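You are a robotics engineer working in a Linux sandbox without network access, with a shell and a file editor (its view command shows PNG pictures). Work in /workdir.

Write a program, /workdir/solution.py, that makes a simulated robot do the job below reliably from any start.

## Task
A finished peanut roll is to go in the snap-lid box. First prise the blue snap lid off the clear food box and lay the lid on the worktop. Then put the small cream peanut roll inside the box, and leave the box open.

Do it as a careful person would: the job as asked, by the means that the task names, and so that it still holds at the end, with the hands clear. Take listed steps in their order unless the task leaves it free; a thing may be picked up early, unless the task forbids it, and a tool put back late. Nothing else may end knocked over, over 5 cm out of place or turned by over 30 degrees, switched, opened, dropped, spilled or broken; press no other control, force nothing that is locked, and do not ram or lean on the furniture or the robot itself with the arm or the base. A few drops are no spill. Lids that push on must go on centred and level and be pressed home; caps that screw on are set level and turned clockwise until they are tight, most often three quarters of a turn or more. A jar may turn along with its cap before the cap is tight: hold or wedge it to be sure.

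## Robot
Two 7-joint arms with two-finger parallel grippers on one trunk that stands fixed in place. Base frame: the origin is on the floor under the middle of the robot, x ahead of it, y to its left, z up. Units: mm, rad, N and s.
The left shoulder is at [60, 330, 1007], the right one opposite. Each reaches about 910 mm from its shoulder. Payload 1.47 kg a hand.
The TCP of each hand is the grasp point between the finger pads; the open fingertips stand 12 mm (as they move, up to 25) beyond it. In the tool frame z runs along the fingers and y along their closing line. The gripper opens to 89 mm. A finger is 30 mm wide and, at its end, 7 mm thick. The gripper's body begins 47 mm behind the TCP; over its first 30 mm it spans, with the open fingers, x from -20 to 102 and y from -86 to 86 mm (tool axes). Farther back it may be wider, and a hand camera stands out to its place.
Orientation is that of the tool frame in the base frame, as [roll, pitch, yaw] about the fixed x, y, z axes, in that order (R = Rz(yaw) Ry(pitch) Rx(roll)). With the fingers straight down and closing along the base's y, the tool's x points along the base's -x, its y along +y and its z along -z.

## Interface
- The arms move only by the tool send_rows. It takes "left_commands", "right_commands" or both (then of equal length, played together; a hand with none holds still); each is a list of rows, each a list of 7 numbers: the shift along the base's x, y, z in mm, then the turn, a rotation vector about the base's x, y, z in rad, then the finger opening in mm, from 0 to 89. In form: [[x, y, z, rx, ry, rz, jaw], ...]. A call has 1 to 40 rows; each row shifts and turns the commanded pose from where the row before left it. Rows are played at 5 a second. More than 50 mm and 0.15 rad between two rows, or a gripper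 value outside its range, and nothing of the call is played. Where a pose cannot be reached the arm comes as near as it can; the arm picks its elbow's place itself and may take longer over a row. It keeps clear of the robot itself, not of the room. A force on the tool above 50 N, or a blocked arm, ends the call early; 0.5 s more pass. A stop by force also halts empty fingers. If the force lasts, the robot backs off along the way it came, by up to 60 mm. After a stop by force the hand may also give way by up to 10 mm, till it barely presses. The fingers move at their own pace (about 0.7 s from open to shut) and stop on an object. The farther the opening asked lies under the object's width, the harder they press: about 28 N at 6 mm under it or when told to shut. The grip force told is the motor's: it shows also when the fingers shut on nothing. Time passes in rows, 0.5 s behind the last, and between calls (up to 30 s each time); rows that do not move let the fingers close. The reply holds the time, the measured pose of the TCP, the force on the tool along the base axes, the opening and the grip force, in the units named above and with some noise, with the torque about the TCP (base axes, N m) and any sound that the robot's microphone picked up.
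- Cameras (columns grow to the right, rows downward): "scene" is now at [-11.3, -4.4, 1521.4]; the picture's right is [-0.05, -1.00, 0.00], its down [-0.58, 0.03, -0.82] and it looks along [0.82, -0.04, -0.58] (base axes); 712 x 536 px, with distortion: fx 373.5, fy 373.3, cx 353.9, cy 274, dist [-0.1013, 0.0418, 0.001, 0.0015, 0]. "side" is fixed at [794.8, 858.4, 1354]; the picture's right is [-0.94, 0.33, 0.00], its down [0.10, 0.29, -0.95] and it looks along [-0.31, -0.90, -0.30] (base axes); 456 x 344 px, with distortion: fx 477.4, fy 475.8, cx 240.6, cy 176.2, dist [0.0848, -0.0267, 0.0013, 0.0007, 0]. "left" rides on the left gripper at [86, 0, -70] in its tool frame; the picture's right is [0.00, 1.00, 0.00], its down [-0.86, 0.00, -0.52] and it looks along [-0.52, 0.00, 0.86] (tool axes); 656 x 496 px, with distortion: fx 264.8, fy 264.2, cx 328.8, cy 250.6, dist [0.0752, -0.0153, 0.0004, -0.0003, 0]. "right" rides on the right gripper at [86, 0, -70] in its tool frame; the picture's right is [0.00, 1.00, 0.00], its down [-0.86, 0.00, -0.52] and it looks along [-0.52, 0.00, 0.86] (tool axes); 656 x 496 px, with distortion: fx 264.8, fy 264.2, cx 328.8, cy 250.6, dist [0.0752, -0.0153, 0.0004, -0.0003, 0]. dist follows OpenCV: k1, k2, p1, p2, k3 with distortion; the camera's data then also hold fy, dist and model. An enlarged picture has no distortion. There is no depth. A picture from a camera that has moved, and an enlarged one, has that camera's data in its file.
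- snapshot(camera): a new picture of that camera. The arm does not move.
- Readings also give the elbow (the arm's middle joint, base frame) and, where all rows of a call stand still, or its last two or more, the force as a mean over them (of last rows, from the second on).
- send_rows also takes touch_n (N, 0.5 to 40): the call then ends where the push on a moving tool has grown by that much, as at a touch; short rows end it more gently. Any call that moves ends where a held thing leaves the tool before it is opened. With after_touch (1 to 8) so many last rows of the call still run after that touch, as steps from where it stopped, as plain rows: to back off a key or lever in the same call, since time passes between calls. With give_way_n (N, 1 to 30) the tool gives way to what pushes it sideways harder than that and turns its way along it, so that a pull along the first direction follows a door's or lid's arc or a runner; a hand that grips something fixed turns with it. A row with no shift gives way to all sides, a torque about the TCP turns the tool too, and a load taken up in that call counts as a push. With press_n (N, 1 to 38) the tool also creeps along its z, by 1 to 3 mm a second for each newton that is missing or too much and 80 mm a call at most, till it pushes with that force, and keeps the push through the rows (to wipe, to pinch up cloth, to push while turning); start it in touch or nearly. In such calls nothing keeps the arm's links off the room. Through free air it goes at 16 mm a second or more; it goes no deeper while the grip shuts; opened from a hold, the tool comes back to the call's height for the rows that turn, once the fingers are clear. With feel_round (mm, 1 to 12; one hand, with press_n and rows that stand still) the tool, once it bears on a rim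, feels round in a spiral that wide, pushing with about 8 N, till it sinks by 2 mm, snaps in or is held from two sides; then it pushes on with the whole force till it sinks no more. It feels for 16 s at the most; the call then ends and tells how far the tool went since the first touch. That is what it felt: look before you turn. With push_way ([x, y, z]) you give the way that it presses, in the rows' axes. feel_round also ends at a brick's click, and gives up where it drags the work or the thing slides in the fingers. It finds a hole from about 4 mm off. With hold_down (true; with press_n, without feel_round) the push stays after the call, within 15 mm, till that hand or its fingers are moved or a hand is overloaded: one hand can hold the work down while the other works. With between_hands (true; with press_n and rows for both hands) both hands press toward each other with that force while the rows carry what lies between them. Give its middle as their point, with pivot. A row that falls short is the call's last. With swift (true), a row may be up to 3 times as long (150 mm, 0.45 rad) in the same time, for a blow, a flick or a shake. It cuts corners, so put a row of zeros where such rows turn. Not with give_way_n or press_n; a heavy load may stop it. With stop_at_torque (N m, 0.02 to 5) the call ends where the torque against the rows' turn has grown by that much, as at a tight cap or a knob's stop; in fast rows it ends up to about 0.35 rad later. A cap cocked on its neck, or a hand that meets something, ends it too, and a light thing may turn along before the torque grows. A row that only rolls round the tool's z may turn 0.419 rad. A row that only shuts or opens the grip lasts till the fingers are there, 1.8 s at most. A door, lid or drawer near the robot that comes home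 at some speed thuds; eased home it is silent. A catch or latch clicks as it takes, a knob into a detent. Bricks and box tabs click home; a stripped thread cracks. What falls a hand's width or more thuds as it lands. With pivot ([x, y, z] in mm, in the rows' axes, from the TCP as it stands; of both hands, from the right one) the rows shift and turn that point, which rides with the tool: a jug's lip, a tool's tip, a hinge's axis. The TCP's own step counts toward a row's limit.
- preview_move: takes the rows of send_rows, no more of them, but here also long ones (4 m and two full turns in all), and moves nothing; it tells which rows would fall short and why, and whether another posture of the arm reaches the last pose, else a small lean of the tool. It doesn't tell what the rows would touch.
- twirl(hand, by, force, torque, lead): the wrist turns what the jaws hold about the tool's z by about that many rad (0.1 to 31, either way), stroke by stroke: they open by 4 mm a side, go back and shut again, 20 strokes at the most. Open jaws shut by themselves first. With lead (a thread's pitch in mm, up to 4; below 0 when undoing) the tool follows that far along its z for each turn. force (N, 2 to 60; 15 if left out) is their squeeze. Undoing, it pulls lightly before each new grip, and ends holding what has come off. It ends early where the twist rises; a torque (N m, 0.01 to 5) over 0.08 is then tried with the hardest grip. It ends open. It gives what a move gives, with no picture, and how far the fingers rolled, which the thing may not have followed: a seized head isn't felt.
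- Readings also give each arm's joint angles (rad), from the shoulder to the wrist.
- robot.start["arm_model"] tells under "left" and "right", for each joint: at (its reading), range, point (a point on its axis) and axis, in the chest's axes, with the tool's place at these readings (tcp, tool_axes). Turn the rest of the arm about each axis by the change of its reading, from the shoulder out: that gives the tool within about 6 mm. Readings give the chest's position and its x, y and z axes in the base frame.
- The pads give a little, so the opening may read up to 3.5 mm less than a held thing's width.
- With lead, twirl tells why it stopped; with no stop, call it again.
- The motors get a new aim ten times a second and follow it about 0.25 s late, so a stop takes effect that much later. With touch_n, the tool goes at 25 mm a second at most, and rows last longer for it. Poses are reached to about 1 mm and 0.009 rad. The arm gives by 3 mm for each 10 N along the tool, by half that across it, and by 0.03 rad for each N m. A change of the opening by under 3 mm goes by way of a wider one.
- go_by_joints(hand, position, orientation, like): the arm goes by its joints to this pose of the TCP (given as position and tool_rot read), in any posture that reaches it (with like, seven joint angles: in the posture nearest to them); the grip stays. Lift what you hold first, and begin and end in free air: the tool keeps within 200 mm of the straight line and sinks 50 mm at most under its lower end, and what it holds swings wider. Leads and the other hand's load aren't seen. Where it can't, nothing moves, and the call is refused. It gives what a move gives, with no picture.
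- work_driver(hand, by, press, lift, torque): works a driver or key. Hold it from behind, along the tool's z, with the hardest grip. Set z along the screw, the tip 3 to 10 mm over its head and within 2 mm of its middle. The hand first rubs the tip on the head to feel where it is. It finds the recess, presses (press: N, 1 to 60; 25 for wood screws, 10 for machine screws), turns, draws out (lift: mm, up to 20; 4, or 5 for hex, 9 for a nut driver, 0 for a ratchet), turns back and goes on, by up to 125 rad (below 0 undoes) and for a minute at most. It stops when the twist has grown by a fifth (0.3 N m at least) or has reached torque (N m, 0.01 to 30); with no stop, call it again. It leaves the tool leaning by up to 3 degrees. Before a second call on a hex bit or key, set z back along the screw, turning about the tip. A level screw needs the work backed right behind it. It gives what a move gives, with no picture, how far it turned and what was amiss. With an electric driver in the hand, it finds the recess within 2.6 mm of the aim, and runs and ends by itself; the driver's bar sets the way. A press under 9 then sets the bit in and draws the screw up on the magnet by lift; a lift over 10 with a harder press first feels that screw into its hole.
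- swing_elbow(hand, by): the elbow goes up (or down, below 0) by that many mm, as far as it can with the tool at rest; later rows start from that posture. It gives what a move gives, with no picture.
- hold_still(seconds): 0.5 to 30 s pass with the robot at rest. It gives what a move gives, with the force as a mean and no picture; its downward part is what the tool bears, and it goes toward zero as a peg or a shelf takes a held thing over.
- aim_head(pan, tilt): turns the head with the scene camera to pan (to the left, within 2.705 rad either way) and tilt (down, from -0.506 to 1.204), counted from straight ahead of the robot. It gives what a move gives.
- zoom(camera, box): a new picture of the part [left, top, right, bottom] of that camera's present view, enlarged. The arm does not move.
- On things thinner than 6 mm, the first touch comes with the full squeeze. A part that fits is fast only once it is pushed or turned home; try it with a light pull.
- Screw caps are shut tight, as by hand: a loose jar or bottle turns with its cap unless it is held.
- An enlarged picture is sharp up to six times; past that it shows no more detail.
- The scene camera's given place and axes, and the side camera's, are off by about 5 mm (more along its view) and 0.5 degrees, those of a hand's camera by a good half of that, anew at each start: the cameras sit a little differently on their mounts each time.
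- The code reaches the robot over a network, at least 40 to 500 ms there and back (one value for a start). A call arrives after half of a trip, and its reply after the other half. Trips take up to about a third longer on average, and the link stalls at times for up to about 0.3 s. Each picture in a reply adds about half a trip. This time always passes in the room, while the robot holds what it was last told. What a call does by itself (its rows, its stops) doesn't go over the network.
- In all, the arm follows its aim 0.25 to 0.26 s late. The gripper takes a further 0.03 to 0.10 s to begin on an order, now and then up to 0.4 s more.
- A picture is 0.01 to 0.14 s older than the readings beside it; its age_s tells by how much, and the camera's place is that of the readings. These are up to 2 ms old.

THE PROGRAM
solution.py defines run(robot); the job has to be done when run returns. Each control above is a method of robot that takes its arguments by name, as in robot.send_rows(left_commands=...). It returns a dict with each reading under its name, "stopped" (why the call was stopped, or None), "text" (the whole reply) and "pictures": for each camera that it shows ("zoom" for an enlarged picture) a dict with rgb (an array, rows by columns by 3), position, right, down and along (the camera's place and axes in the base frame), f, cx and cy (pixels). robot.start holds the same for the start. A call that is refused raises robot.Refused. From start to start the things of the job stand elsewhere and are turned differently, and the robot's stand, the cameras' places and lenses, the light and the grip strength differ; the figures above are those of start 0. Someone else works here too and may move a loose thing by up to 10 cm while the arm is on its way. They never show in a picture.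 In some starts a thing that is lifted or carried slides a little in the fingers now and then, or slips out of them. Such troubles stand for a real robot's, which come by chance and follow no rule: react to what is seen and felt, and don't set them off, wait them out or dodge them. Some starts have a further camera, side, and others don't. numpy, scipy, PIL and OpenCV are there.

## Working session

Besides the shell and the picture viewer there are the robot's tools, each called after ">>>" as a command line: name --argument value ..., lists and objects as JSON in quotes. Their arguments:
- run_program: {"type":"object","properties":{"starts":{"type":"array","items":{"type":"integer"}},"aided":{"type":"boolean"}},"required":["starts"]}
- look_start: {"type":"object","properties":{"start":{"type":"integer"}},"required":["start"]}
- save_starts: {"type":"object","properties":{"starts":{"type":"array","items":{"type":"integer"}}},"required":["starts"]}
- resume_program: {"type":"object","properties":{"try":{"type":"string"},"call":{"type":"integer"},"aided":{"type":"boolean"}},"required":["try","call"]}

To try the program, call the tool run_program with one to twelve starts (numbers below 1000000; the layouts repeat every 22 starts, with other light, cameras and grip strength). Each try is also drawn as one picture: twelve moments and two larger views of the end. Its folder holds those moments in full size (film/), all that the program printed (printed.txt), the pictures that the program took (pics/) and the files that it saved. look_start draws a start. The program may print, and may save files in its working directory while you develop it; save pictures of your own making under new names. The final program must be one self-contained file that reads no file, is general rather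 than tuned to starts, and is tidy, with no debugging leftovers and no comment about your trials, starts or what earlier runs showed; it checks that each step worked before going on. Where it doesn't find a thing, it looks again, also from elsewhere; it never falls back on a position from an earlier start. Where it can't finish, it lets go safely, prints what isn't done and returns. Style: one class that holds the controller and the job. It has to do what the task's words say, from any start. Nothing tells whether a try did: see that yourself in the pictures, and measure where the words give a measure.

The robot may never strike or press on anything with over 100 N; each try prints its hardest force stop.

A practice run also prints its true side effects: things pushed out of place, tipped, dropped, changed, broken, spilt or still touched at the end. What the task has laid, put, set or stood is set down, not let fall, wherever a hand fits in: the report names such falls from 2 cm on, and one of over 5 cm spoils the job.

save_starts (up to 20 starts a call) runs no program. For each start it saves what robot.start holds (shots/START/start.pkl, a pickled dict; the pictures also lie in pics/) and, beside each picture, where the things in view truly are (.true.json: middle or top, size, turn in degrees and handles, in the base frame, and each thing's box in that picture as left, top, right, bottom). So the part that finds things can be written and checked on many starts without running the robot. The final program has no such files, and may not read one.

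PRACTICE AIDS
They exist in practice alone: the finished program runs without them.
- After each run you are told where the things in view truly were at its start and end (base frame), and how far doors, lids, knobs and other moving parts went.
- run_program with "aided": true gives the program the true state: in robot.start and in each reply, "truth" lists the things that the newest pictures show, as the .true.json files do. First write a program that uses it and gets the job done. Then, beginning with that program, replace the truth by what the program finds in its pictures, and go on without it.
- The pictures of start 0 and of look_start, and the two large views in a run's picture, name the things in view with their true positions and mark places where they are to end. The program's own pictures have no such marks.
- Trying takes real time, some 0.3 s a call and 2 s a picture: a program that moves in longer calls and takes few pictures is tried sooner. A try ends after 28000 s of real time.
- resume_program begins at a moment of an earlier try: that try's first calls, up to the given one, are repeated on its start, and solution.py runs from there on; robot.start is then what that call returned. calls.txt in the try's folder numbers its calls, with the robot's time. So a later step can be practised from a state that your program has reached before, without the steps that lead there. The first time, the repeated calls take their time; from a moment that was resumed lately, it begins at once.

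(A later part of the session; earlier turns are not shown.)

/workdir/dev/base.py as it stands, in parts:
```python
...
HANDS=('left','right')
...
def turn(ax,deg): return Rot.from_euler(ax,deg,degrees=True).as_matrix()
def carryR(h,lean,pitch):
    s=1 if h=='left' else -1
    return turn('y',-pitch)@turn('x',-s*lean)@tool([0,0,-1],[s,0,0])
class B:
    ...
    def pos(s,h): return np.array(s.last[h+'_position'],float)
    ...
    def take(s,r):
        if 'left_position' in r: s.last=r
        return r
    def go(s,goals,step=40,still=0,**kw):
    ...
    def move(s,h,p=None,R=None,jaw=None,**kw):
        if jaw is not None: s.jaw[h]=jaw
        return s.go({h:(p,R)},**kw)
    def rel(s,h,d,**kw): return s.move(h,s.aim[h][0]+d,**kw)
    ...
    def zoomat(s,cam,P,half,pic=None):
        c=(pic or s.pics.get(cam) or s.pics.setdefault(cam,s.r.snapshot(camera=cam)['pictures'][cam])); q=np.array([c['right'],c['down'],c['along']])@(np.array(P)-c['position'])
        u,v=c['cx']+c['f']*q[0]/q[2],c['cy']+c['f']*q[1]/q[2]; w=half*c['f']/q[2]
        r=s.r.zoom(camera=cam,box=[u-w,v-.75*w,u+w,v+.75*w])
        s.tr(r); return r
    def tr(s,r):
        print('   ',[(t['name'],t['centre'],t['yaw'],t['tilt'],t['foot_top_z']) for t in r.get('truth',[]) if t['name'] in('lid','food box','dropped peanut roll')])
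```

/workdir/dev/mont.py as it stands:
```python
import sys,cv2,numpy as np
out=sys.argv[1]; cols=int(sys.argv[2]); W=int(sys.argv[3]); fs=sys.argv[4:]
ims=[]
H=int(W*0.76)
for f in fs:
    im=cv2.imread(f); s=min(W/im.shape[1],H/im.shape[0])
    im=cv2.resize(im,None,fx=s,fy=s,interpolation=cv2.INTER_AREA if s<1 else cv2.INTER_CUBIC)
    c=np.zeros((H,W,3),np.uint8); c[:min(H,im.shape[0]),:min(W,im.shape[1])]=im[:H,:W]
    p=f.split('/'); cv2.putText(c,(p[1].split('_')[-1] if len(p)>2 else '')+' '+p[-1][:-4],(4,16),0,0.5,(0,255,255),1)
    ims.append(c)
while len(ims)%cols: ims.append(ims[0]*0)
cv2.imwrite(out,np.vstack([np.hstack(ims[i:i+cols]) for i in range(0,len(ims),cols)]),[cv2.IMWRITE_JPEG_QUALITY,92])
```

View /workdir/dev/m.jpg

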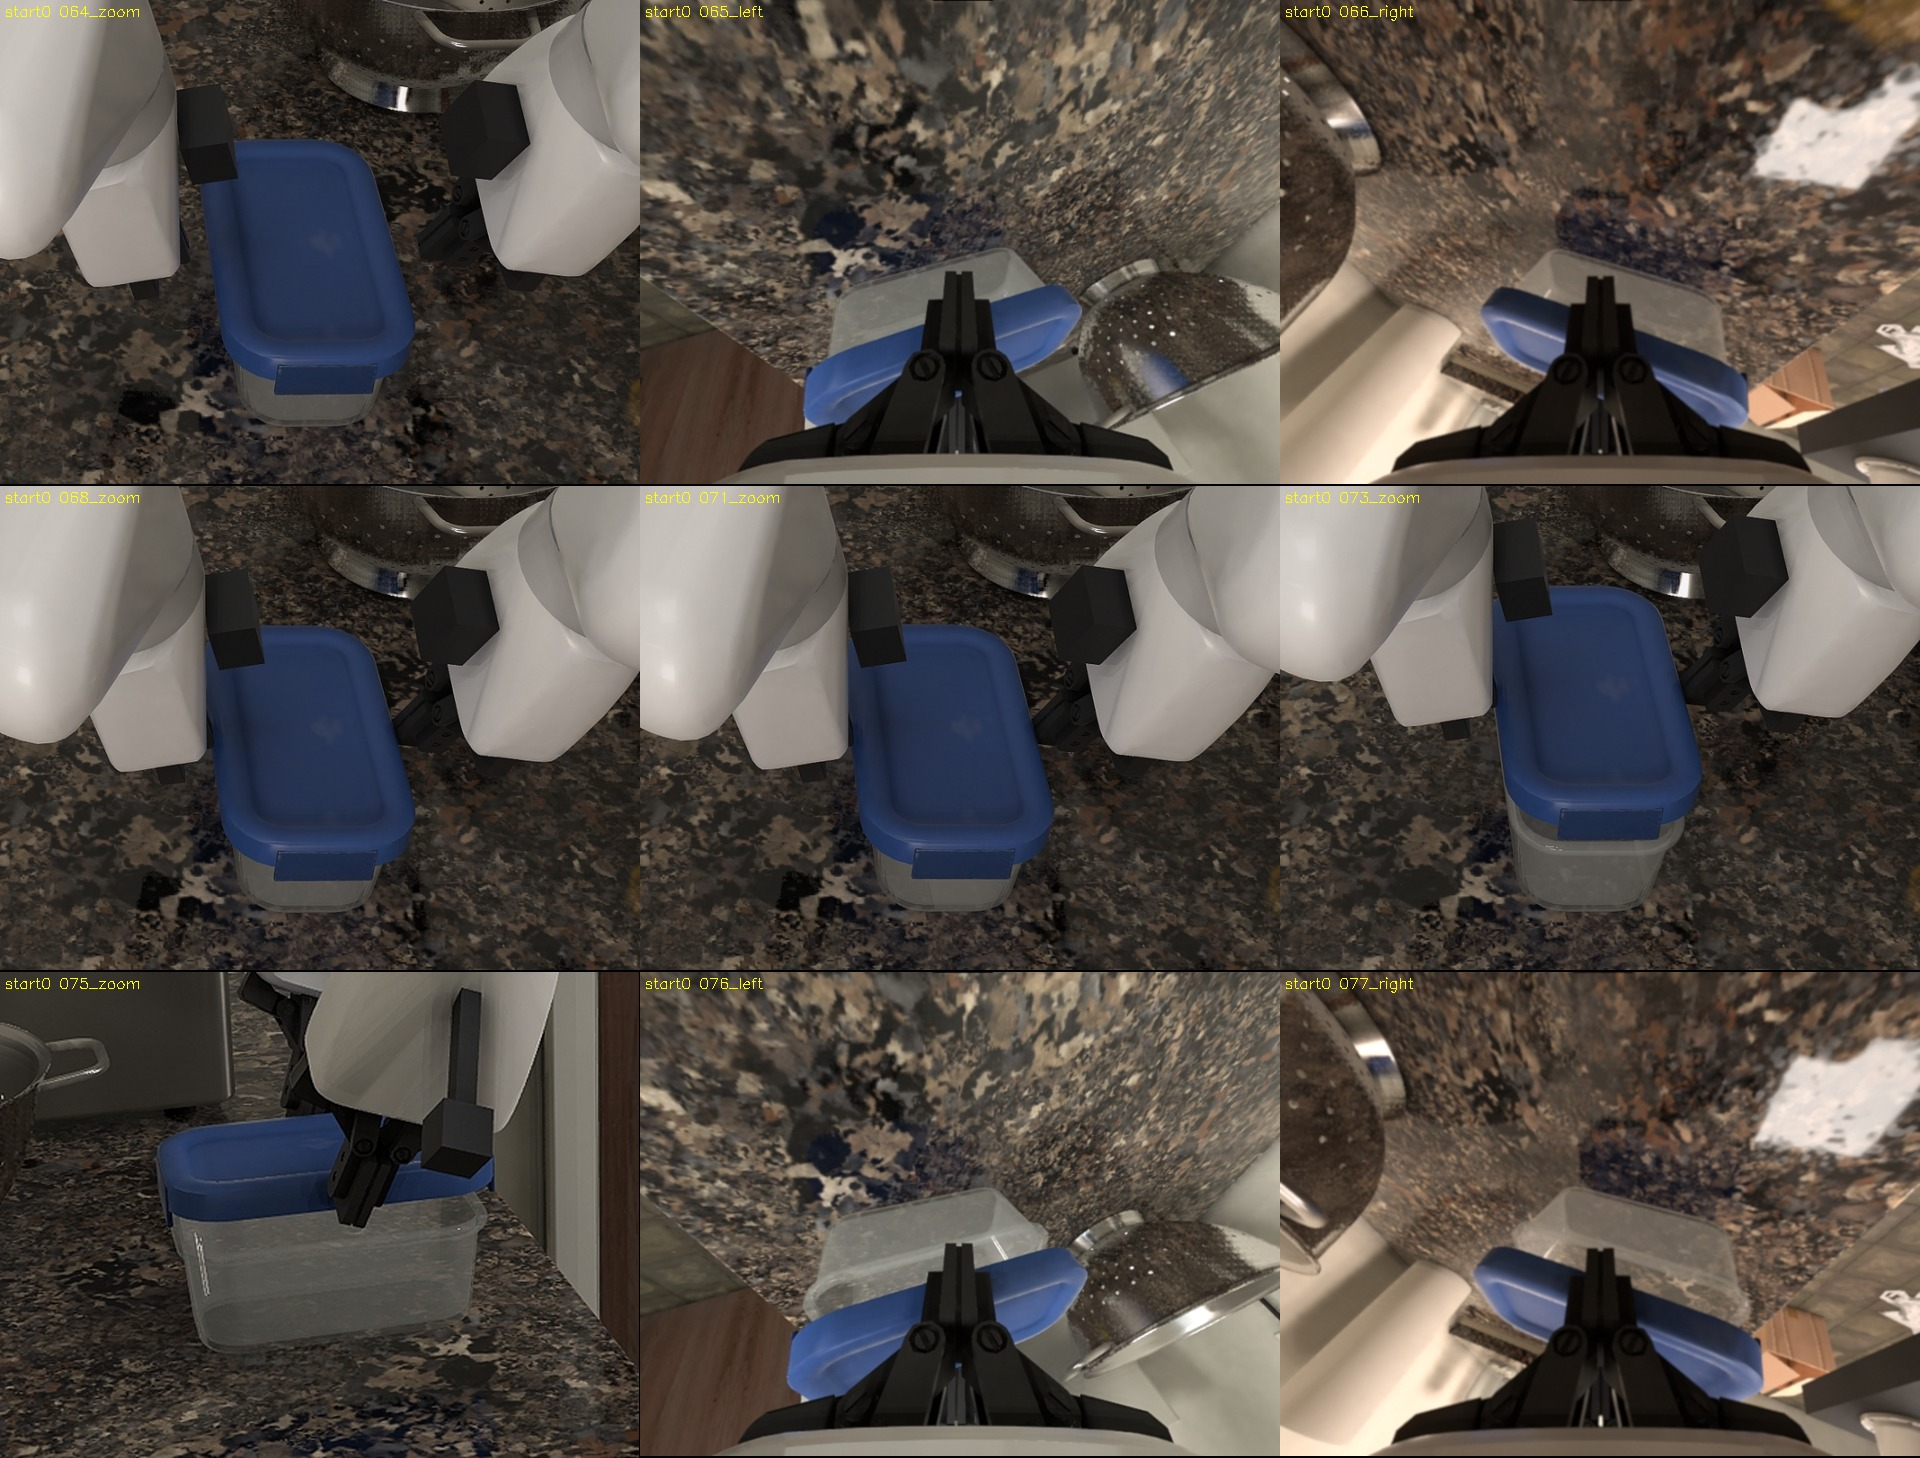

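```bash
cd /workdir; tail -8 runs/007_start0/calls.txt; cat dev/base.py > solution.py; cat >> solution.py <<'EOF'
def run(robot):
    b=B(robot); b.jaw['right']=0; b.jaw['left']=0
    def both(d,**kw):
        mid=(b.pos('left')+b.pos('right'))/2
        return b.go({h:(b.aim[h][0]+d,None) for h in HANDS},press_n=6,between_hands=True,pivot=list(mid-b.pos('right')),**kw)
    b.move('left'); 
    both([50,130,0],step=15); b.tr(robot.snapshot(camera='side'))
    both([30,110,0],step=15); b.tr(robot.snapshot(camera='side'))
    both([0,0,-65],step=10); b.tr(robot.snapshot(camera='side'))
    try:
        both([0,0,-25],step=2,touch_n=2)
    except robot.Refused as e:
        print('refused',e)
        b.go({h:(b.aim[h][0]+[0,0,-25],None) for h in HANDS},step=2,touch_n=2)
    b.zoomat('side',[680,60,880],170)
    b.go({'left':(b.aim['left'][0]+[0,15,2],None),'right':(b.aim['right'][0]+[0,-15,2],None)},step=4)
    b.go({h:(b.aim[h][0]+[0,0,120],None) for h in HANDS})
    b.zoomat('side',[680,60,880],170)
    b.move('right',[450,-400,1100])
    b.move('left',[500,330,1100],carryR('left',0,0),jaw=89)
    b.zoomat('scene',[511,70,875],120)
    b.zoomat('scene',[602,-177,900],150)
    b.move('left',[511,70,1000]); p=robot.snapshot(camera='left')['pictures']['left']; b.zoomat('left',[511,70,875],60,p)
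    R=turn('z',21)@carryR('left',0,0)
    b.move('left',[511,70,940],R,jaw=34); p=robot.snapshot(camera='left')['pictures']['left']; b.zoomat('left',[511,70,875],40,p)
    b.move('left',[511,70,905]); b.move('left',[511,70,885],step=3,touch_n=2); robot.snapshot(camera='left')
    b.rel('left',[0,0,2]); b.move('left',jaw=0); b.zoomat('side',[511,70,880],70)
    b.rel('left',[0,0,30]); b.zoomat('side',[511,70,900],70); robot.snapshot(camera='left')
    b.rel('left',[0,0,60]); b.move('left',[602,-177,985],carryR('left',8,12)); robot.snapshot(camera='left')
    b.move('left',[602,-177,910],step=10,touch_n=3); b.move('left',[602,-177,885],step=3,touch_n=2); b.zoomat('side',[602,-177,920],130); robot.snapshot(camera='left')
    b.rel('left',[0,0,3]); b.move('left',jaw=26); b.rel('left',[0,0,100]); b.move('left',jaw=89);  robot.snapshot(camera='left')
    b.move('left',[500,330,1100])
    b.zoomat('scene',[602,-177,900],150)
EOF
```

```text
53 84.2 s send_rows
54 84.5 s zoom
55 87.1 s send_rows
56 87.5 s zoom
57 88.2 s snapshot
58 88.7 s zoom
59 89.2 s snapshot
60 89.7 s snapshot
```

>>> resume_program --try "runs/007_start0" --call 55 --aided true

```text
start 0: the program crashed; ended at 99 s after 10 calls; force stops 0; side effects: food box/cap is still touched; picture: runs/008_start0/film.png
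truly, at the start (base frame, mm): food box middle [600.0, -177.0, 900.0], turned 0.0 degrees; frying cupboard worktop top [758.0, -280.0, 870.0], turned -90.0 degrees; dropped peanut roll middle [511.0, 70.0, 875.0], turned 111.0 degrees; lid middle [600.0, -177.0, 929.0], turned 0.0 degrees; kitchen scale tare button middle [512.0, 445.0, 929.0], slid to -0.0 (shut 0.0, open 2.0)
truly, at the end (base frame, mm): food box middle [604.0, -178.0, 900.0], turned -2.0 degrees; frying cupboard worktop top [758.0, -280.0, 870.0], turned -90.0 degrees; dropped peanut roll middle [511.0, 70.0, 875.0], turned 111.0 degrees; lid middle [685.0, 63.0, 888.0], turned -1.0 degrees; kitchen roll middle [958.0, 93.0, 985.0], turned 0.0 degrees; colander middle [850.0, -300.0, 932.0], turned 0.0 degrees; kitchen scale tare button middle [512.0, 445.0, 929.0], slid to -0.0 (shut 0.0, open 2.0); kitchen scale middle [598.0, 500.0, 919.0], turned -90.0 degrees; flour jar middle [908.0, 460.0, 971.0], turned -90.0 degrees; lid middle [908.0, 460.0, 1029.0], turned -90.0 degrees; bag of flour middle [848.0, -240.0, 594.0], turned -84.0 degrees
truly, parts that move: kitchen scale tare button slides from 0 (shut) to 2 (open) mm: -0 at the start, -0 to -0 on the way, -0 at the end; left frying cupboard door turns from 0 (shut) to 108 (open) degrees: 0 at the start, 0 to 0 on the way, 0 at the end; deep fryer heat dial turns from 270 (shut) to 0 (open) degrees: 270 at the start, 270 to 270 on the way, 270 at the end
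left 87.2 [597.5, -108.4, 977.1] err [0. 0. 0.] F [-0.29, 5.85, -0.1] w 0.0  []
left 90.1 [646.9, 21.6, 978.1] err [-0.6  0.   1. ] F [0.2, 5.6, -1.0] w 0.0  []
right 90.1 [645.3, -117.0, 977.9] err [-0.2 -0.3  0.2] F [-0.6, -5.3, -0.9] w 0.0  []
    [('food box', [604.0, -178.0, 900.0], -2.0, 0, [870.0, 931.0]), ('dropped peanut roll', [511.0, 70.0, 875.0], 111.0, 6, [869.0, 880.0]), ('lid', [653.0, -48.0, 960.0], -2.0, 0, [951.0, 968.0])]
left 93.1 [676.6, 131.4, 978.6] err [-0.3 -0.2  0.5] F [0.5, 4.5, 0.8] w 0.0  []
right 93.1 [676.3, -7.3, 977.4] err [ 1.  -0.3 -0.5] F [-0.3, -4.8, -0.5] w 0.0  []
    [('food box', [604.0, -178.0, 900.0], -2.0, 0, [870.0, 931.0]), ('dropped peanut roll', [511.0, 70.0, 875.0], 111.0, 6, [869.0, 880.0]), ('lid', [684.0, 62.0, 960.0], -1.0, 0, [951.0, 968.0]), ('lid', [908.0, 460.0, 1029.0], -90.0, 0, [1021.0, 1036.0])]
left 95.9 [677.7, 131.5, 912.9] err [ 1.1  0.1 -0.7] F [-1.2, 6.3, -0.9] w 0.0  []
right 95.9 [677.1, -6.9, 912.5] err [0.8 0.4 0.1] F [0.3, -5.6, -1.5] w 0.0  []
    [('food box', [604.0, -178.0, 900.0], -2.0, 0, [870.0, 931.0]), ('dropped peanut roll', [511.0, 70.0, 875.0], 111.0, 6, [869.0, 880.0]), ('lid', [685.0, 62.0, 894.0], -1.0, 0, [886.0, 903.0]), ('lid', [908.0, 460.0, 1029.0], -90.0, 0, [1021.0, 1036.0])]
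left 98.3 [676.7, 131.7, 906.8] err [-1.   0.2 18.9] F [-0.6, 2.0, -0.3] w 0.0 stopped in row 6 (right hand): the force on the tool changed by as much as was asked; the  []
right 98.3 [677.2, -6.9, 906.3] err [ 0.1  0.  18.8] F [0.3, -0.8, 0.8] w 0.0 stopped in row 6 (right hand): the force on the tool changed by as much as was asked; the  []
Traceback (most recent call last):
  File "solution.py", line 67, in run
    b.zoomat('side',[680,60,880],170)
    ~~~~~~~~^^^^^^^^^^^^^^^^^^^^^^^^^
  File "solution.py", line 49, in zoomat
    r=s.r.zoom(camera=cam,box=[u-w,v-.75*w,u+w,v+.75*w])
Refused: 356.7556756865568 is not a number from 0 to 344
```

```bash
cd /workdir; cat runs/008_start0/printed.txt | cut -c1-260 | grep -v -e '^left_' -e '^right_' -e ^chest -e ^head; ls runs/008_start0/pics/*.png
```

```text
left 87.2 [597.5, -108.4, 977.1] err [0. 0. 0.] F [-0.29, 5.85, -0.1] w 0.0  []
left 90.1 [646.9, 21.6, 978.1] err [-0.6  0.   1. ] F [0.2, 5.6, -1.0] w 0.0  []
right 90.1 [645.3, -117.0, 977.9] err [-0.2 -0.3  0.2] F [-0.6, -5.3, -0.9] w 0.0  []
    [('food box', [604.0, -178.0, 900.0], -2.0, 0, [870.0, 931.0]), ('dropped peanut roll', [511.0, 70.0, 875.0], 111.0, 6, [869.0, 880.0]), ('lid', [653.0, -48.0, 960.0], -2.0, 0, [951.0, 968.0])]
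left 93.1 [676.6, 131.4, 978.6] err [-0.3 -0.2  0.5] F [0.5, 4.5, 0.8] w 0.0  []
right 93.1 [676.3, -7.3, 977.4] err [ 1.  -0.3 -0.5] F [-0.3, -4.8, -0.5] w 0.0  []
    [('food box', [604.0, -178.0, 900.0], -2.0, 0, [870.0, 931.0]), ('dropped peanut roll', [511.0, 70.0, 875.0], 111.0, 6, [869.0, 880.0]), ('lid', [684.0, 62.0, 960.0], -1.0, 0, [951.0, 968.0]), ('lid', [908.0, 460.0, 1029.0], -90.0, 0, [1021.0, 1036.0])]
left 95.9 [677.7, 131.5, 912.9] err [ 1.1  0.1 -0.7] F [-1.2, 6.3, -0.9] w 0.0  []
right 95.9 [677.1, -6.9, 912.5] err [0.8 0.4 0.1] F [0.3, -5.6, -1.5] w 0.0  []
    [('food box', [604.0, -178.0, 900.0], -2.0, 0, [870.0, 931.0]), ('dropped peanut roll', [511.0, 70.0, 875.0], 111.0, 6, [869.0, 880.0]), ('lid', [685.0, 62.0, 894.0], -1.0, 0, [886.0, 903.0]), ('lid', [908.0, 460.0, 1029.0], -90.0, 0, [1021.0, 1036.0])]
left 98.3 [676.7, 131.7, 906.8] err [-1.   0.2 18.9] F [-0.6, 2.0, -0.3] w 0.0 stopped in row 6 (right hand): the force on the tool changed by as much as was asked; the  []
right 98.3 [677.2, -6.9, 906.3] err [ 0.1  0.  18.8] F [0.3, -0.8, 0.8] w 0.0 stopped in row 6 (right hand): the force on the tool changed by as much as was asked; the  []
Traceback (most recent call last):
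  File "solution.py", line 67, in run
    b.zoomat('side',[680,60,880],170)
    ~~~~~~~~^^^^^^^^^^^^^^^^^^^^^^^^^
  File "solution.py", line 49, in zoomat
    r=s.r.zoom(camera=cam,box=[u-w,v-.75*w,u+w,v+.75*w])
Refused: 356.7556756865568 is not a number from 0 to 344
runs/008_start0/pics/077_side.png
runs/008_start0/pics/080_side.png
runs/008_start0/pics/082_side.png
runs/008_start0/pics/084_side.png
```

```bash
cd /workdir; tail -3 runs/008_start0/calls.txt; python3 - <<'EOF'
s=open('dev/base.py').read()
s=s.replace("r=s.r.zoom(camera=cam,box=[u-w,v-.75*w,u+w,v+.75*w])","H,W=c['rgb'].shape[:2]; u=min(max(u,w),W-w); v=min(max(v,.75*w),H-.75*w); r=s.r.zoom(camera=cam,box=[max(0,u-w),max(0,v-.75*w),min(W,u+w),min(H,v+.75*w)])")
s=s.replace("if t['name'] in('lid','food box','dropped peanut roll')]","if t['name'] in('lid','food box','dropped peanut roll') and t['centre'][0]<880]")
open('dev/base.py','w').write(s)
t=open('solution.py').read()
t=t[t.index('def run'):]
a=t.index("    b.move('left'); "); e=t.index("    b.zoomat('side',[680,60,880],170)")
open('solution.py','w').write(s+t[:a]+t[e:])
EOF
```

```text
62 96.2 s snapshot
63 98.3 s send_rows
64 98.8 s snapshot
```

>>> resume_program --try "runs/008_start0" --call 63 --aided true

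```text
start 0: the program ran to its end; ended at 148 s after 39 calls; force stops 0; side effects: roll dropped broken; picture: runs/009_start0/film.png
truly, at the start (base frame, mm): food box middle [600.0, -177.0, 900.0], turned 0.0 degrees; frying cupboard worktop top [758.0, -280.0, 870.0], turned -90.0 degrees; dropped peanut roll middle [511.0, 70.0, 875.0], turned 111.0 degrees; lid middle [600.0, -177.0, 929.0], turned 0.0 degrees; kitchen scale tare button middle [512.0, 445.0, 929.0], slid to -0.0 (shut 0.0, open 2.0)
truly, at the end (base frame, mm): food box middle [600.0, -178.0, 900.0], turned -2.0 degrees; frying cupboard worktop top [758.0, -280.0, 870.0], turned -90.0 degrees; dropped peanut roll middle [598.0, -179.0, 877.0], turned 86.0 degrees; kitchen scale tare button middle [512.0, 445.0, 929.0], slid to -0.0 (shut 0.0, open 2.0); kitchen scale middle [598.0, 500.0, 919.0], turned -90.0 degrees; deep fryer heat dial middle [591.0, -705.0, 960.0], turned to 270.0 degrees (shut 270.0, open 0.0); lid middle [684.0, 63.0, 888.0], turned -1.0 degrees; fryer basket middle [692.0, -640.0, 1023.0], turned -90.0 degrees; deep fryer middle [758.0, -640.0, 970.0], turned -90.0 degrees; lid middle [908.0, 460.0, 1029.0], turned -90.0 degrees
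truly, parts that move: kitchen scale tare button slides from 0 (shut) to 2 (open) mm: -0 at the start, -0 to -0 on the way, -0 at the end; deep fryer heat dial turns from 270 (shut) to 0 (open) degrees: 270 at the start, 270 to 270 on the way, 270 at the end; left frying cupboard door turns from 0 (shut) to 108 (open) degrees: 0 at the start, 0 to 0 on the way, 0 at the end
.0]), ('lid', [684.0, 63.0, 888.0], -1.0, 0, [880.0, 897.0])]
left 115.1 [513.6, 70.3, 939.6] err [ 2.6  0.3 -0.4] F [1.4, 0.6, -0.5] w 33.8  []
    [('food box', [604.0, -178.0, 900.0], -2.0, 0, [870.0, 931.0]), ('dropped peanut roll', [511.0, 70.0, 875.0], 111.0, 6, [869.0, 880.0]), ('lid', [684.0, 63.0, 888.0], -1.0, 0, [880.0, 897.0])]
left 118.0 [513.0, 69.9, 908.1] err [ 2.  -0.1  3.1] F [-0.2, -0.2, -0.8] w 33.8  []
left 120.1 [512.6, 70.5, 894.8] err [1.6 0.5 9.8] F [0.6, -0.8, 0.6] w 33.8 stopped in row 6 (left hand): the force on the tool changed by as much as was asked; the c []
left 122.5 [512.4, 70.8, 895.9] err [-0.2  0.3 -0.9] F [-0.6, -0.7, 0.4] w 33.8  []
left 123.7 [512.0, 70.5, 895.6] err [-0.6  0.  -1.2] F [0.15, -0.09, 0.45] w 4.7  []
    [('food box', [604.0, -178.0, 900.0], -2.0, 0, [870.0, 931.0]), ('dropped peanut roll', [512.0, 71.0, 877.0], 111.0, 22, [870.0, 885.0]), ('lid', [684.0, 63.0, 888.0], -1.0, 0, [880.0, 897.0])]
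left 125.5 [511.0, 69.9, 926.4] err [-1.6 -0.6 -0.4] F [0.6, 0.1, -0.4] w 4.1  []
    [('food box', [604.0, -178.0, 900.0], -2.0, 0, [870.0, 931.0]), ('dropped peanut roll', [511.0, 70.0, 908.0], 111.0, 22, [900.0, 915.0]), ('lid', [684.0, 63.0, 888.0], -1.0, 0, [880.0, 897.0])]
left 127.8 [511.3, 70.7, 985.5] err [-1.3  0.2 -1.3] F [0.7, -0.3, 0.1] w 4.1  []
left 130.2 [599.6, -176.1, 982.4] err [-2.4  0.9 -2.6] F [-0.1, -0.1, -0.3] w 4.1  []
left 134.6 [601.3, -176.5, 907.4] err [-0.7  0.5 -2.6] F [-0.5, 0.2, 0.2] w 4.1  []
left 136.3 [601.1, -177.1, 901.3] err [-0.9 -0.1 16.3] F [0.2, -0.9, 2.1] w 4.1 stopped in row 4 (left hand): the force on the tool changed by as much as was asked; the c []
    [('food box', [604.0, -178.0, 900.0], -2.0, 0, [870.0, 931.0]), ('dropped peanut roll', [605.0, -179.0, 884.0], 88.0, 36, [873.0, 894.0]), ('lid', [684.0, 63.0, 888.0], -1.0, 0, [880.0, 897.0])]
left 138.4 [601.0, -176.9, 903.4] err [-0.1  0.2 -0.9] F [-0.3, 0.6, -0.1] w 4.1  []
left 139.6 [601.1, -177.0, 903.9] err [ 0.   0.1 -0.4] F [0.25, 0.02, 0.16] w 26.0  []
left 141.2 [601.7, -176.7, 1003.3] err [ 0.6  0.4 -1. ] F [0.3, 0.9, 0.4] w 26.0  []
left 142.9 [601.6, -176.7, 1002.9] err [ 0.5  0.4 -1.4] F [-0.32, -0.11, 0.1] w 88.9  []
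left 147.1 [498.7, 329.5, 1102.0] err [-1.3 -0.5  2. ] F [0.5, -0.6, 0.2] w 88.9  []
    [('food box', [600.0, -178.0, 900.0], -2.0, 0, [870.0, 931.0]), ('dropped peanut roll', [598.0, -179.0, 877.0], 86.0, 115, [870.0, 884.0]), ('lid', [684.0, 63.0, 888.0], -1.0, 0, [880.0, 897.0])]
```

```bash
cd /workdir; cat runs/009_start0/printed.txt | cut -c1-260 | grep -v -e '^left_' -e '^right_' -e ^chest -e ^head; python3 dev/mont.py dev/m.jpg 4 500 $(ls runs/009_start0/pics/*.png | grep -v -e 000_ -e scene -e side| tail -16)
```

```text
    [('food box', [604.0, -178.0, 900.0], -2.0, 0, [870.0, 931.0]), ('dropped peanut roll', [511.0, 70.0, 875.0], 111.0, 6, [869.0, 880.0]), ('lid', [685.0, 63.0, 888.0], -1.0, 0, [880.0, 897.0])]
left 100.7 [678.2, 146.9, 909.2] err [0.8 0.  0.3] F [-0.2, 0.4, 0.1] w 0.1  []
right 100.7 [677.2, -22.0, 907.8] err [ 0.  -0.1 -0.5] F [0.1, -0.8, 0.0] w 0.0  []
left 102.5 [677.4, 146.2, 1029.8] err [ 0.  -0.7  0.9] F [0.8, -0.3, 0.4] w 0.1  []
right 102.5 [676.9, -20.9, 1027.8] err [-0.3  1.  -0.5] F [-0.4, 0.7, 0.9] w 0.0  []
    [('food box', [604.0, -178.0, 900.0], -2.0, 0, [870.0, 931.0]), ('dropped peanut roll', [511.0, 70.0, 875.0], 111.0, 6, [869.0, 880.0]), ('lid', [684.0, 63.0, 888.0], -1.0, 0, [880.0, 897.0])]
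right 106.2 [449.6, -399.6, 1101.4] err [-0.4  0.4  1.4] F [0.1, -0.6, 0.2] w 0.0  []
left 108.7 [501.4, 331.2, 1099.9] err [ 1.4  1.2 -0.1] F [-0.1, -0.7, -0.3] w 88.9  []
    [('food box', [604.0, -178.0, 900.0], -2.0, 0, [870.0, 931.0]), ('dropped peanut roll', [511.0, 70.0, 875.0], 111.0, 6, [869.0, 880.0]), ('lid', [684.0, 63.0, 888.0], -1.0, 0, [880.0, 897.0])]
    [('food box', [604.0, -178.0, 900.0], -2.0, 0, [870.0, 931.0]), ('dropped peanut roll', [511.0, 70.0, 875.0], 111.0, 6, [869.0, 880.0]), ('lid', [684.0, 63.0, 888.0], -1.0, 0, [880.0, 897.0])]
left 112.5 [513.2, 70.2, 997.8] err [ 2.2  0.2 -2.2] F [0.4, 0.3, -0.1] w 88.9  []
    [('food box', [604.0, -178.0, 900.0], -2.0, 0, [870.0, 931.0]), ('dropped peanut roll', [511.0, 70.0, 875.0], 111.0, 6, [869.0, 880.0]), ('lid', [684.0, 63.0, 888.0], -1.0, 0, [880.0, 897.0])]
left 115.1 [513.6, 70.3, 939.6] err [ 2.6  0.3 -0.4] F [1.4, 0.6, -0.5] w 33.8  []
    [('food box', [604.0, -178.0, 900.0], -2.0, 0, [870.0, 931.0]), ('dropped peanut roll', [511.0, 70.0, 875.0], 111.0, 6, [869.0, 880.0]), ('lid', [684.0, 63.0, 888.0], -1.0, 0, [880.0, 897.0])]
left 118.0 [513.0, 69.9, 908.1] err [ 2.  -0.1  3.1] F [-0.2, -0.2, -0.8] w 33.8  []
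left 120.1 [512.6, 70.5, 894.8] err [1.6 0.5 9.8] F [0.6, -0.8, 0.6] w 33.8 stopped in row 6 (left hand): the force on the tool changed by as much as was asked; the c []
left 122.5 [512.4, 70.8, 895.9] err [-0.2  0.3 -0.9] F [-0.6, -0.7, 0.4] w 33.8  []
left 123.7 [512.0, 70.5, 895.6] err [-0.6  0.  -1.2] F [0.15, -0.09, 0.45] w 4.7  []
    [('food box', [604.0, -178.0, 900.0], -2.0, 0, [870.0, 931.0]), ('dropped peanut roll', [512.0, 71.0, 877.0], 111.0, 22, [870.0, 885.0]), ('lid', [684.0, 63.0, 888.0], -1.0, 0, [880.0, 897.0])]
left 125.5 [511.0, 69.9, 926.4] err [-1.6 -0.6 -0.4] F [0.6, 0.1, -0.4] w 4.1  []
    [('food box', [604.0, -178.0, 900.0], -2.0, 0, [870.0, 931.0]), ('dropped peanut roll', [511.0, 70.0, 908.0], 111.0, 22, [900.0, 915.0]), ('lid', [684.0, 63.0, 888.0], -1.0, 0, [880.0, 897.0])]
left 127.8 [511.3, 70.7, 985.5] err [-1.3  0.2 -1.3] F [0.7, -0.3, 0.1] w 4.1  []
left 130.2 [599.6, -176.1, 982.4] err [-2.4  0.9 -2.6] F [-0.1, -0.1, -0.3] w 4.1  []
left 134.6 [601.3, -176.5, 907.4] err [-0.7  0.5 -2.6] F [-0.5, 0.2, 0.2] w 4.1  []
left 136.3 [601.1, -177.1, 901.3] err [-0.9 -0.1 16.3] F [0.2, -0.9, 2.1] w 4.1 stopped in row 4 (left hand): the force on the tool changed by as much as was asked; the c []
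    [('food box', [604.0, -178.0, 900.0], -2.0, 0, [870.0, 931.0]), ('dropped peanut roll', [605.0, -179.0, 884.0], 88.0, 36, [873.0, 894.0]), ('lid', [684.0, 63.0, 888.0], -1.0, 0, [880.0, 897.0])]
left 138.4 [601.0, -176.9, 903.4] err [-0.1  0.2 -0.9] F [-0.3, 0.6, -0.1] w 4.1  []
left 139.6 [601.1, -177.0, 903.9] err [ 0.   0.1 -0.4] F [0.25, 0.02, 0.16] w 26.0  []
left 141.2 [601.7, -176.7, 1003.3] err [ 0.6  0.4 -1. ] F [0.3, 0.9, 0.4] w 26.0  []
left 142.9 [601.6, -176.7, 1002.9] err [ 0.5  0.4 -1.4] F [-0.32, -0.11, 0.1] w 88.9  []
left 147.1 [498.7, 329.5, 1102.0] err [-1.3 -0.5  2. ] F [0.5, -0.6, 0.2] w 88.9  []
    [('food box', [600.0, -178.0, 900.0], -2.0, 0, [870.0, 931.0]), ('dropped peanut roll', [598.0, -179.0, 877.0], 86.0, 115, [870.0, 884.0]), ('lid', [684.0, 63.0, 888.0], -1.0, 0, [880.0, 897.0])]
```

View /workdir/dev/m.jpg

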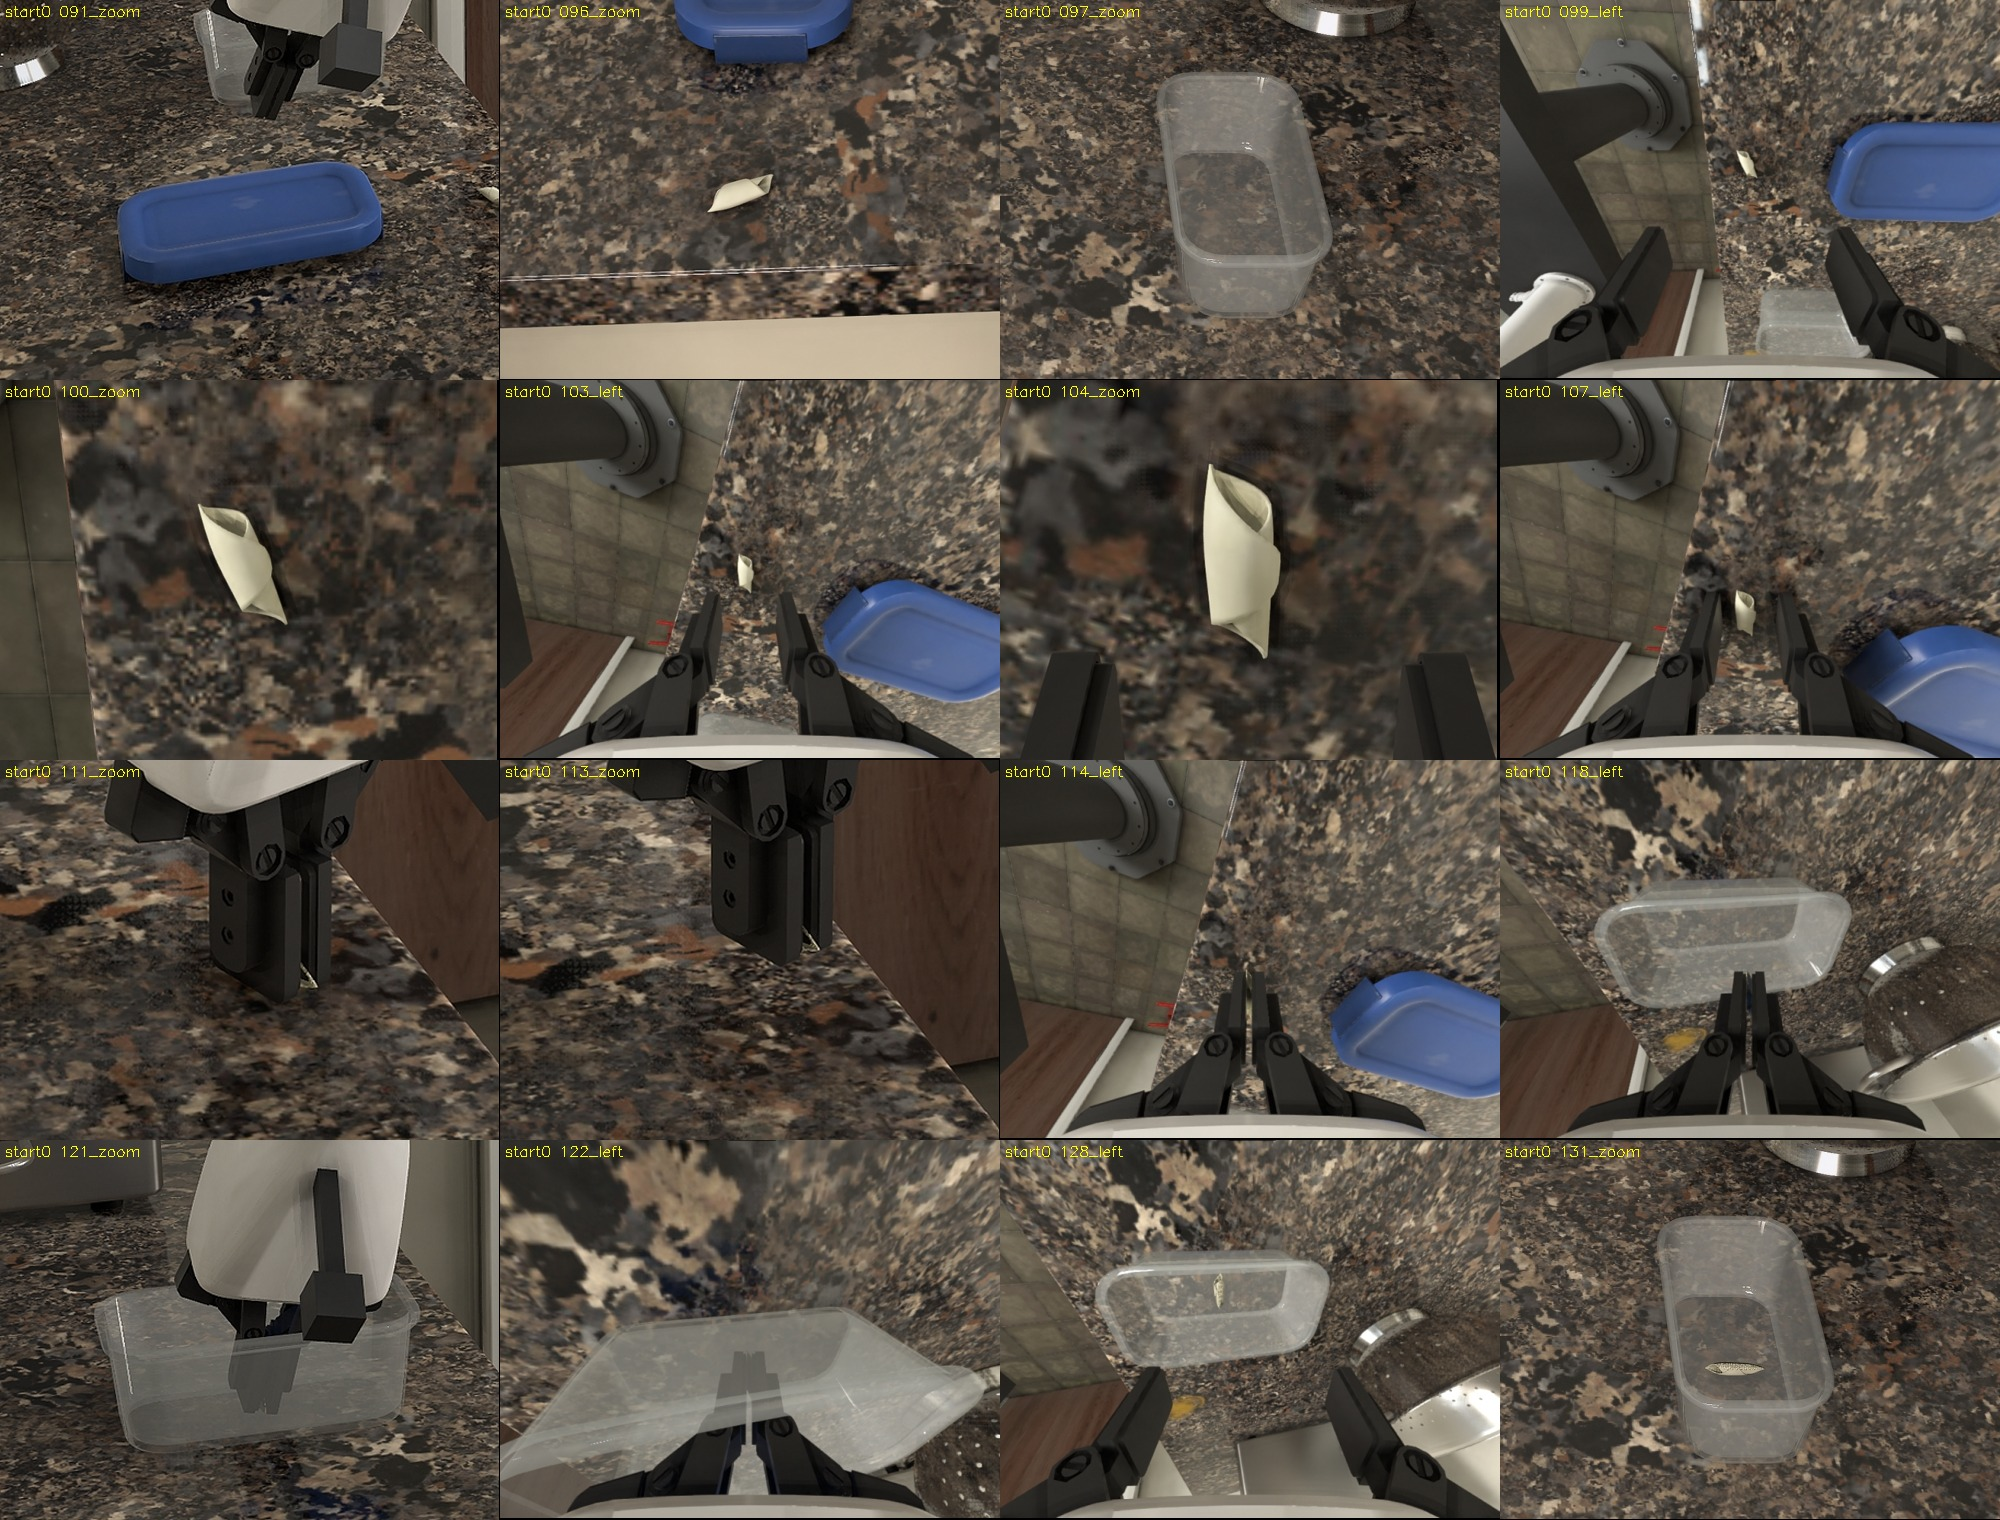

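```bash
cd /workdir; sed -n 78,90p runs/009_start0/calls.txt; cat dev/base.py > solution.py; cat >> solution.py <<'EOF'
def run(robot):
    b=B(robot); b.jaw['right']=0
    for w in (18,14,13,12,11,10,9,8,7,6):
        b.move('left',jaw=22,still=2)
        r=b.move('left',jaw=w,still=4); print('ASK',w,r['left_gripper_width'],r['left_finger_force'])
        r=b.take(robot.hold_still(seconds=0.6)); print('   then',r['left_gripper_width'],r['left_finger_force'])
        b.zoomat('left',[511,70,875],35)
EOF
```

```text
78 115.5 s snapshot
79 116.0 s zoom
80 118.0 s send_rows
81 120.1 s send_rows
82 120.5 s snapshot
83 122.5 s send_rows
84 123.7 s send_rows
85 124.1 s zoom
86 125.5 s send_rows
87 125.8 s zoom
88 126.3 s snapshot
89 127.8 s send_rows
90 130.2 s send_rows
```

>>> resume_program --try "runs/009_start0" --call 83 --aided true

```text
start 0: the program ran to its end; ended at 179 s after 41 calls; force stops 0; side effects: roll dropped is still touched; picture: runs/010_start0/film.png
truly, at the start (base frame, mm): food box middle [600.0, -177.0, 900.0], turned 0.0 degrees; frying cupboard worktop top [758.0, -280.0, 870.0], turned -90.0 degrees; dropped peanut roll middle [511.0, 70.0, 875.0], turned 111.0 degrees; lid middle [600.0, -177.0, 929.0], turned 0.0 degrees; kitchen scale tare button middle [512.0, 445.0, 929.0], slid to -0.0 (shut 0.0, open 2.0)
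truly, at the end (base frame, mm): food box middle [604.0, -178.0, 900.0], turned -2.0 degrees; frying cupboard worktop top [758.0, -280.0, 870.0], turned -90.0 degrees; dropped peanut roll middle [512.0, 70.0, 875.0], turned 111.0 degrees; lid middle [684.0, 63.0, 888.0], turned -1.0 degrees; deep fryer heat dial middle [591.0, -705.0, 960.0], turned to 270.0 degrees (shut 270.0, open 0.0); kitchen scale tare button middle [512.0, 445.0, 929.0], slid to -0.0 (shut 0.0, open 2.0); fryer basket middle [692.0, -640.0, 1023.0], turned -90.0 degrees; left frying cupboard door middle [507.0, 19.0, 490.0], turned to 0.0 degrees (shut 0.0, open 108.0); deep fryer middle [758.0, -640.0, 970.0], turned -90.0 degrees; kitchen scale middle [598.0, 500.0, 919.0], turned -90.0 degrees
truly, parts that move: kitchen scale tare button slides from 0 (shut) to 2 (open) mm: -0 at the start, -0 to -0 on the way, -0 at the end; deep fryer heat dial turns from 270 (shut) to 0 (open) degrees: 270 at the start, 270 to 270 on the way, 270 at the end; left frying cupboard door turns from 0 (shut) to 108 (open) degrees: 0 at the start, 0 to 0 on the way, 0 at the end
, 70.0, 875.0], 111.0, 6, [869.0, 880.0]), ('lid', [684.0, 63.0, 888.0], -1.0, 0, [880.0, 897.0])]
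left 145.8 [511.9, 70.2, 895.9] err [-0.2  0.1 -0.2] F [0.23, -0.05, 0.17] w 21.9  []
left 147.8 [511.9, 70.2, 895.9] err [-0.2  0.1 -0.2] F [0.15, 0.03, -0.08] w 11.3  []
ASK 11 11.3 0.4
   then 11.3 0.9
    [('food box', [604.0, -178.0, 900.0], -2.0, 0, [870.0, 931.0]), ('dropped peanut roll', [512.0, 70.0, 875.0], 111.0, 7, [869.0, 880.0]), ('lid', [684.0, 63.0, 888.0], -1.0, 0, [880.0, 897.0])]
left 151.5 [511.9, 70.2, 895.9] err [-0.2  0.1 -0.2] F [-0.24, 0.22, 0.05] w 21.8  []
left 153.7 [511.9, 70.2, 896.0] err [-0.2  0.1 -0.1] F [-0.05, -0.17, -0.06] w 8.9  []
ASK 10 8.9 6.4
   then 8.9 7.1
    [('food box', [604.0, -178.0, 900.0], -2.0, 0, [870.0, 931.0]), ('dropped peanut roll', [512.0, 70.0, 875.0], 111.0, 4, [870.0, 880.0]), ('lid', [684.0, 63.0, 888.0], -1.0, 0, [880.0, 897.0])]
left 157.3 [512.0, 70.2, 896.0] err [-0.1  0.1 -0.1] F [-0.23, 0.4, -0.24] w 21.3  []
left 159.4 [512.0, 70.2, 896.0] err [-0.1  0.1 -0.1] F [0.05, 0.02, 0.06] w 9.0  []
ASK 9 9.0 7.8
   then 9.0 7.8
    [('food box', [604.0, -178.0, 900.0], -2.0, 0, [870.0, 931.0]), ('dropped peanut roll', [512.0, 70.0, 875.0], 111.0, 7, [869.0, 880.0]), ('lid', [684.0, 63.0, 888.0], -1.0, 0, [880.0, 897.0])]
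left 163.1 [512.0, 70.2, 896.0] err [-0.1  0.1 -0.1] F [0.21, 0.06, 0.05] w 21.9  []
left 165.6 [512.0, 70.2, 896.1] err [-0.1  0.1  0. ] F [0.19, 0.06, -0.12] w 8.5  []
ASK 8 8.5 8.5
   then 8.5 8.3
    [('food box', [604.0, -178.0, 900.0], -2.0, 0, [870.0, 931.0]), ('dropped peanut roll', [512.0, 70.0, 875.0], 111.0, 4, [870.0, 880.0]), ('lid', [684.0, 63.0, 888.0], -1.0, 0, [880.0, 897.0])]
left 169.2 [512.0, 70.2, 896.1] err [-0.1  0.1  0. ] F [-0.02, 0.09, 0.16] w 22.0  []
left 171.3 [512.0, 70.2, 896.0] err [-0.1  0.1 -0.1] F [-0.03, -0.03, 0.11] w 7.7  []
ASK 7 7.7 10.7
   then 7.7 10.1
    [('food box', [604.0, -178.0, 900.0], -2.0, 0, [870.0, 931.0]), ('dropped peanut roll', [512.0, 70.0, 875.0], 111.0, 8, [869.0, 880.0]), ('lid', [684.0, 63.0, 888.0], -1.0, 0, [880.0, 897.0])]
left 175.1 [512.0, 70.2, 896.1] err [-0.1  0.1  0. ] F [0.06, -0.11, -0.02] w 21.9  []
left 177.3 [512.0, 70.2, 896.1] err [-0.1  0.1  0. ] F [-0.12, -0.04, 0.07] w 6.7  []
ASK 6 6.7 11.9
   then 6.7 11.9
    [('food box', [604.0, -178.0, 900.0], -2.0, 0, [870.0, 931.0]), ('dropped peanut roll', [512.0, 70.0, 875.0], 111.0, 33, [868.0, 882.0]), ('lid', [684.0, 63.0, 888.0], -1.0, 0, [880.0, 897.0])]
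```

```bash
cd /workdir; cat runs/010_start0/printed.txt | cut -c1-200 | sed "s/('food box.*'dropped/(/" | grep -v 'w 2[12]'; python3 dev/mont.py dev/m.jpg 5 380 $(ls runs/010_start0/pics/*zoom.png | tail -10)
```

```text
left 124.6 [511.9, 70.2, 895.9] err [-0.2  0.1 -0.2] F [0.0, 0.18, 0.17] w 17.7  []
ASK 18 17.7 0.1
   then 17.7 0.0
    [( peanut roll', [511.0, 70.0, 875.0], 111.0, 6, [869.0, 880.0]), ('lid', [684.0, 63.0, 888.0], -1.0, 0, [880.0, 897.0])]
left 130.8 [511.9, 70.2, 895.9] err [-0.2  0.1 -0.2] F [0.05, 0.0, -0.2] w 13.4  []
ASK 14 13.4 0.0
   then 13.4 0.1
    [( peanut roll', [511.0, 70.0, 875.0], 111.0, 6, [869.0, 880.0]), ('lid', [684.0, 63.0, 888.0], -1.0, 0, [880.0, 897.0])]
left 136.6 [511.9, 70.2, 895.9] err [-0.2  0.1 -0.2] F [-0.02, 0.31, 0.17] w 12.7  []
ASK 13 12.7 0.1
   then 12.7 0.1
    [( peanut roll', [511.0, 70.0, 875.0], 111.0, 6, [869.0, 880.0]), ('lid', [684.0, 63.0, 888.0], -1.0, 0, [880.0, 897.0])]
left 142.2 [511.9, 70.2, 895.9] err [-0.2  0.1 -0.2] F [-0.03, -0.04, 0.07] w 11.6  []
ASK 12 11.6 0.1
   then 11.6 0.0
    [( peanut roll', [512.0, 70.0, 875.0], 111.0, 6, [869.0, 880.0]), ('lid', [684.0, 63.0, 888.0], -1.0, 0, [880.0, 897.0])]
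left 147.8 [511.9, 70.2, 895.9] err [-0.2  0.1 -0.2] F [0.15, 0.03, -0.08] w 11.3  []
ASK 11 11.3 0.4
   then 11.3 0.9
    [( peanut roll', [512.0, 70.0, 875.0], 111.0, 7, [869.0, 880.0]), ('lid', [684.0, 63.0, 888.0], -1.0, 0, [880.0, 897.0])]
left 153.7 [511.9, 70.2, 896.0] err [-0.2  0.1 -0.1] F [-0.05, -0.17, -0.06] w 8.9  []
ASK 10 8.9 6.4
   then 8.9 7.1
    [( peanut roll', [512.0, 70.0, 875.0], 111.0, 4, [870.0, 880.0]), ('lid', [684.0, 63.0, 888.0], -1.0, 0, [880.0, 897.0])]
left 159.4 [512.0, 70.2, 896.0] err [-0.1  0.1 -0.1] F [0.05, 0.02, 0.06] w 9.0  []
ASK 9 9.0 7.8
   then 9.0 7.8
    [( peanut roll', [512.0, 70.0, 875.0], 111.0, 7, [869.0, 880.0]), ('lid', [684.0, 63.0, 888.0], -1.0, 0, [880.0, 897.0])]
left 165.6 [512.0, 70.2, 896.1] err [-0.1  0.1  0. ] F [0.19, 0.06, -0.12] w 8.5  []
ASK 8 8.5 8.5
   then 8.5 8.3
    [( peanut roll', [512.0, 70.0, 875.0], 111.0, 4, [870.0, 880.0]), ('lid', [684.0, 63.0, 888.0], -1.0, 0, [880.0, 897.0])]
left 171.3 [512.0, 70.2, 896.0] err [-0.1  0.1 -0.1] F [-0.03, -0.03, 0.11] w 7.7  []
ASK 7 7.7 10.7
   then 7.7 10.1
    [( peanut roll', [512.0, 70.0, 875.0], 111.0, 8, [869.0, 880.0]), ('lid', [684.0, 63.0, 888.0], -1.0, 0, [880.0, 897.0])]
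left 177.3 [512.0, 70.2, 896.1] err [-0.1  0.1  0. ] F [-0.12, -0.04, 0.07] w 6.7  []
ASK 6 6.7 11.9
   then 6.7 11.9
    [( peanut roll', [512.0, 70.0, 875.0], 111.0, 33, [868.0, 882.0]), ('lid', [684.0, 63.0, 888.0], -1.0, 0, [880.0, 897.0])]
```

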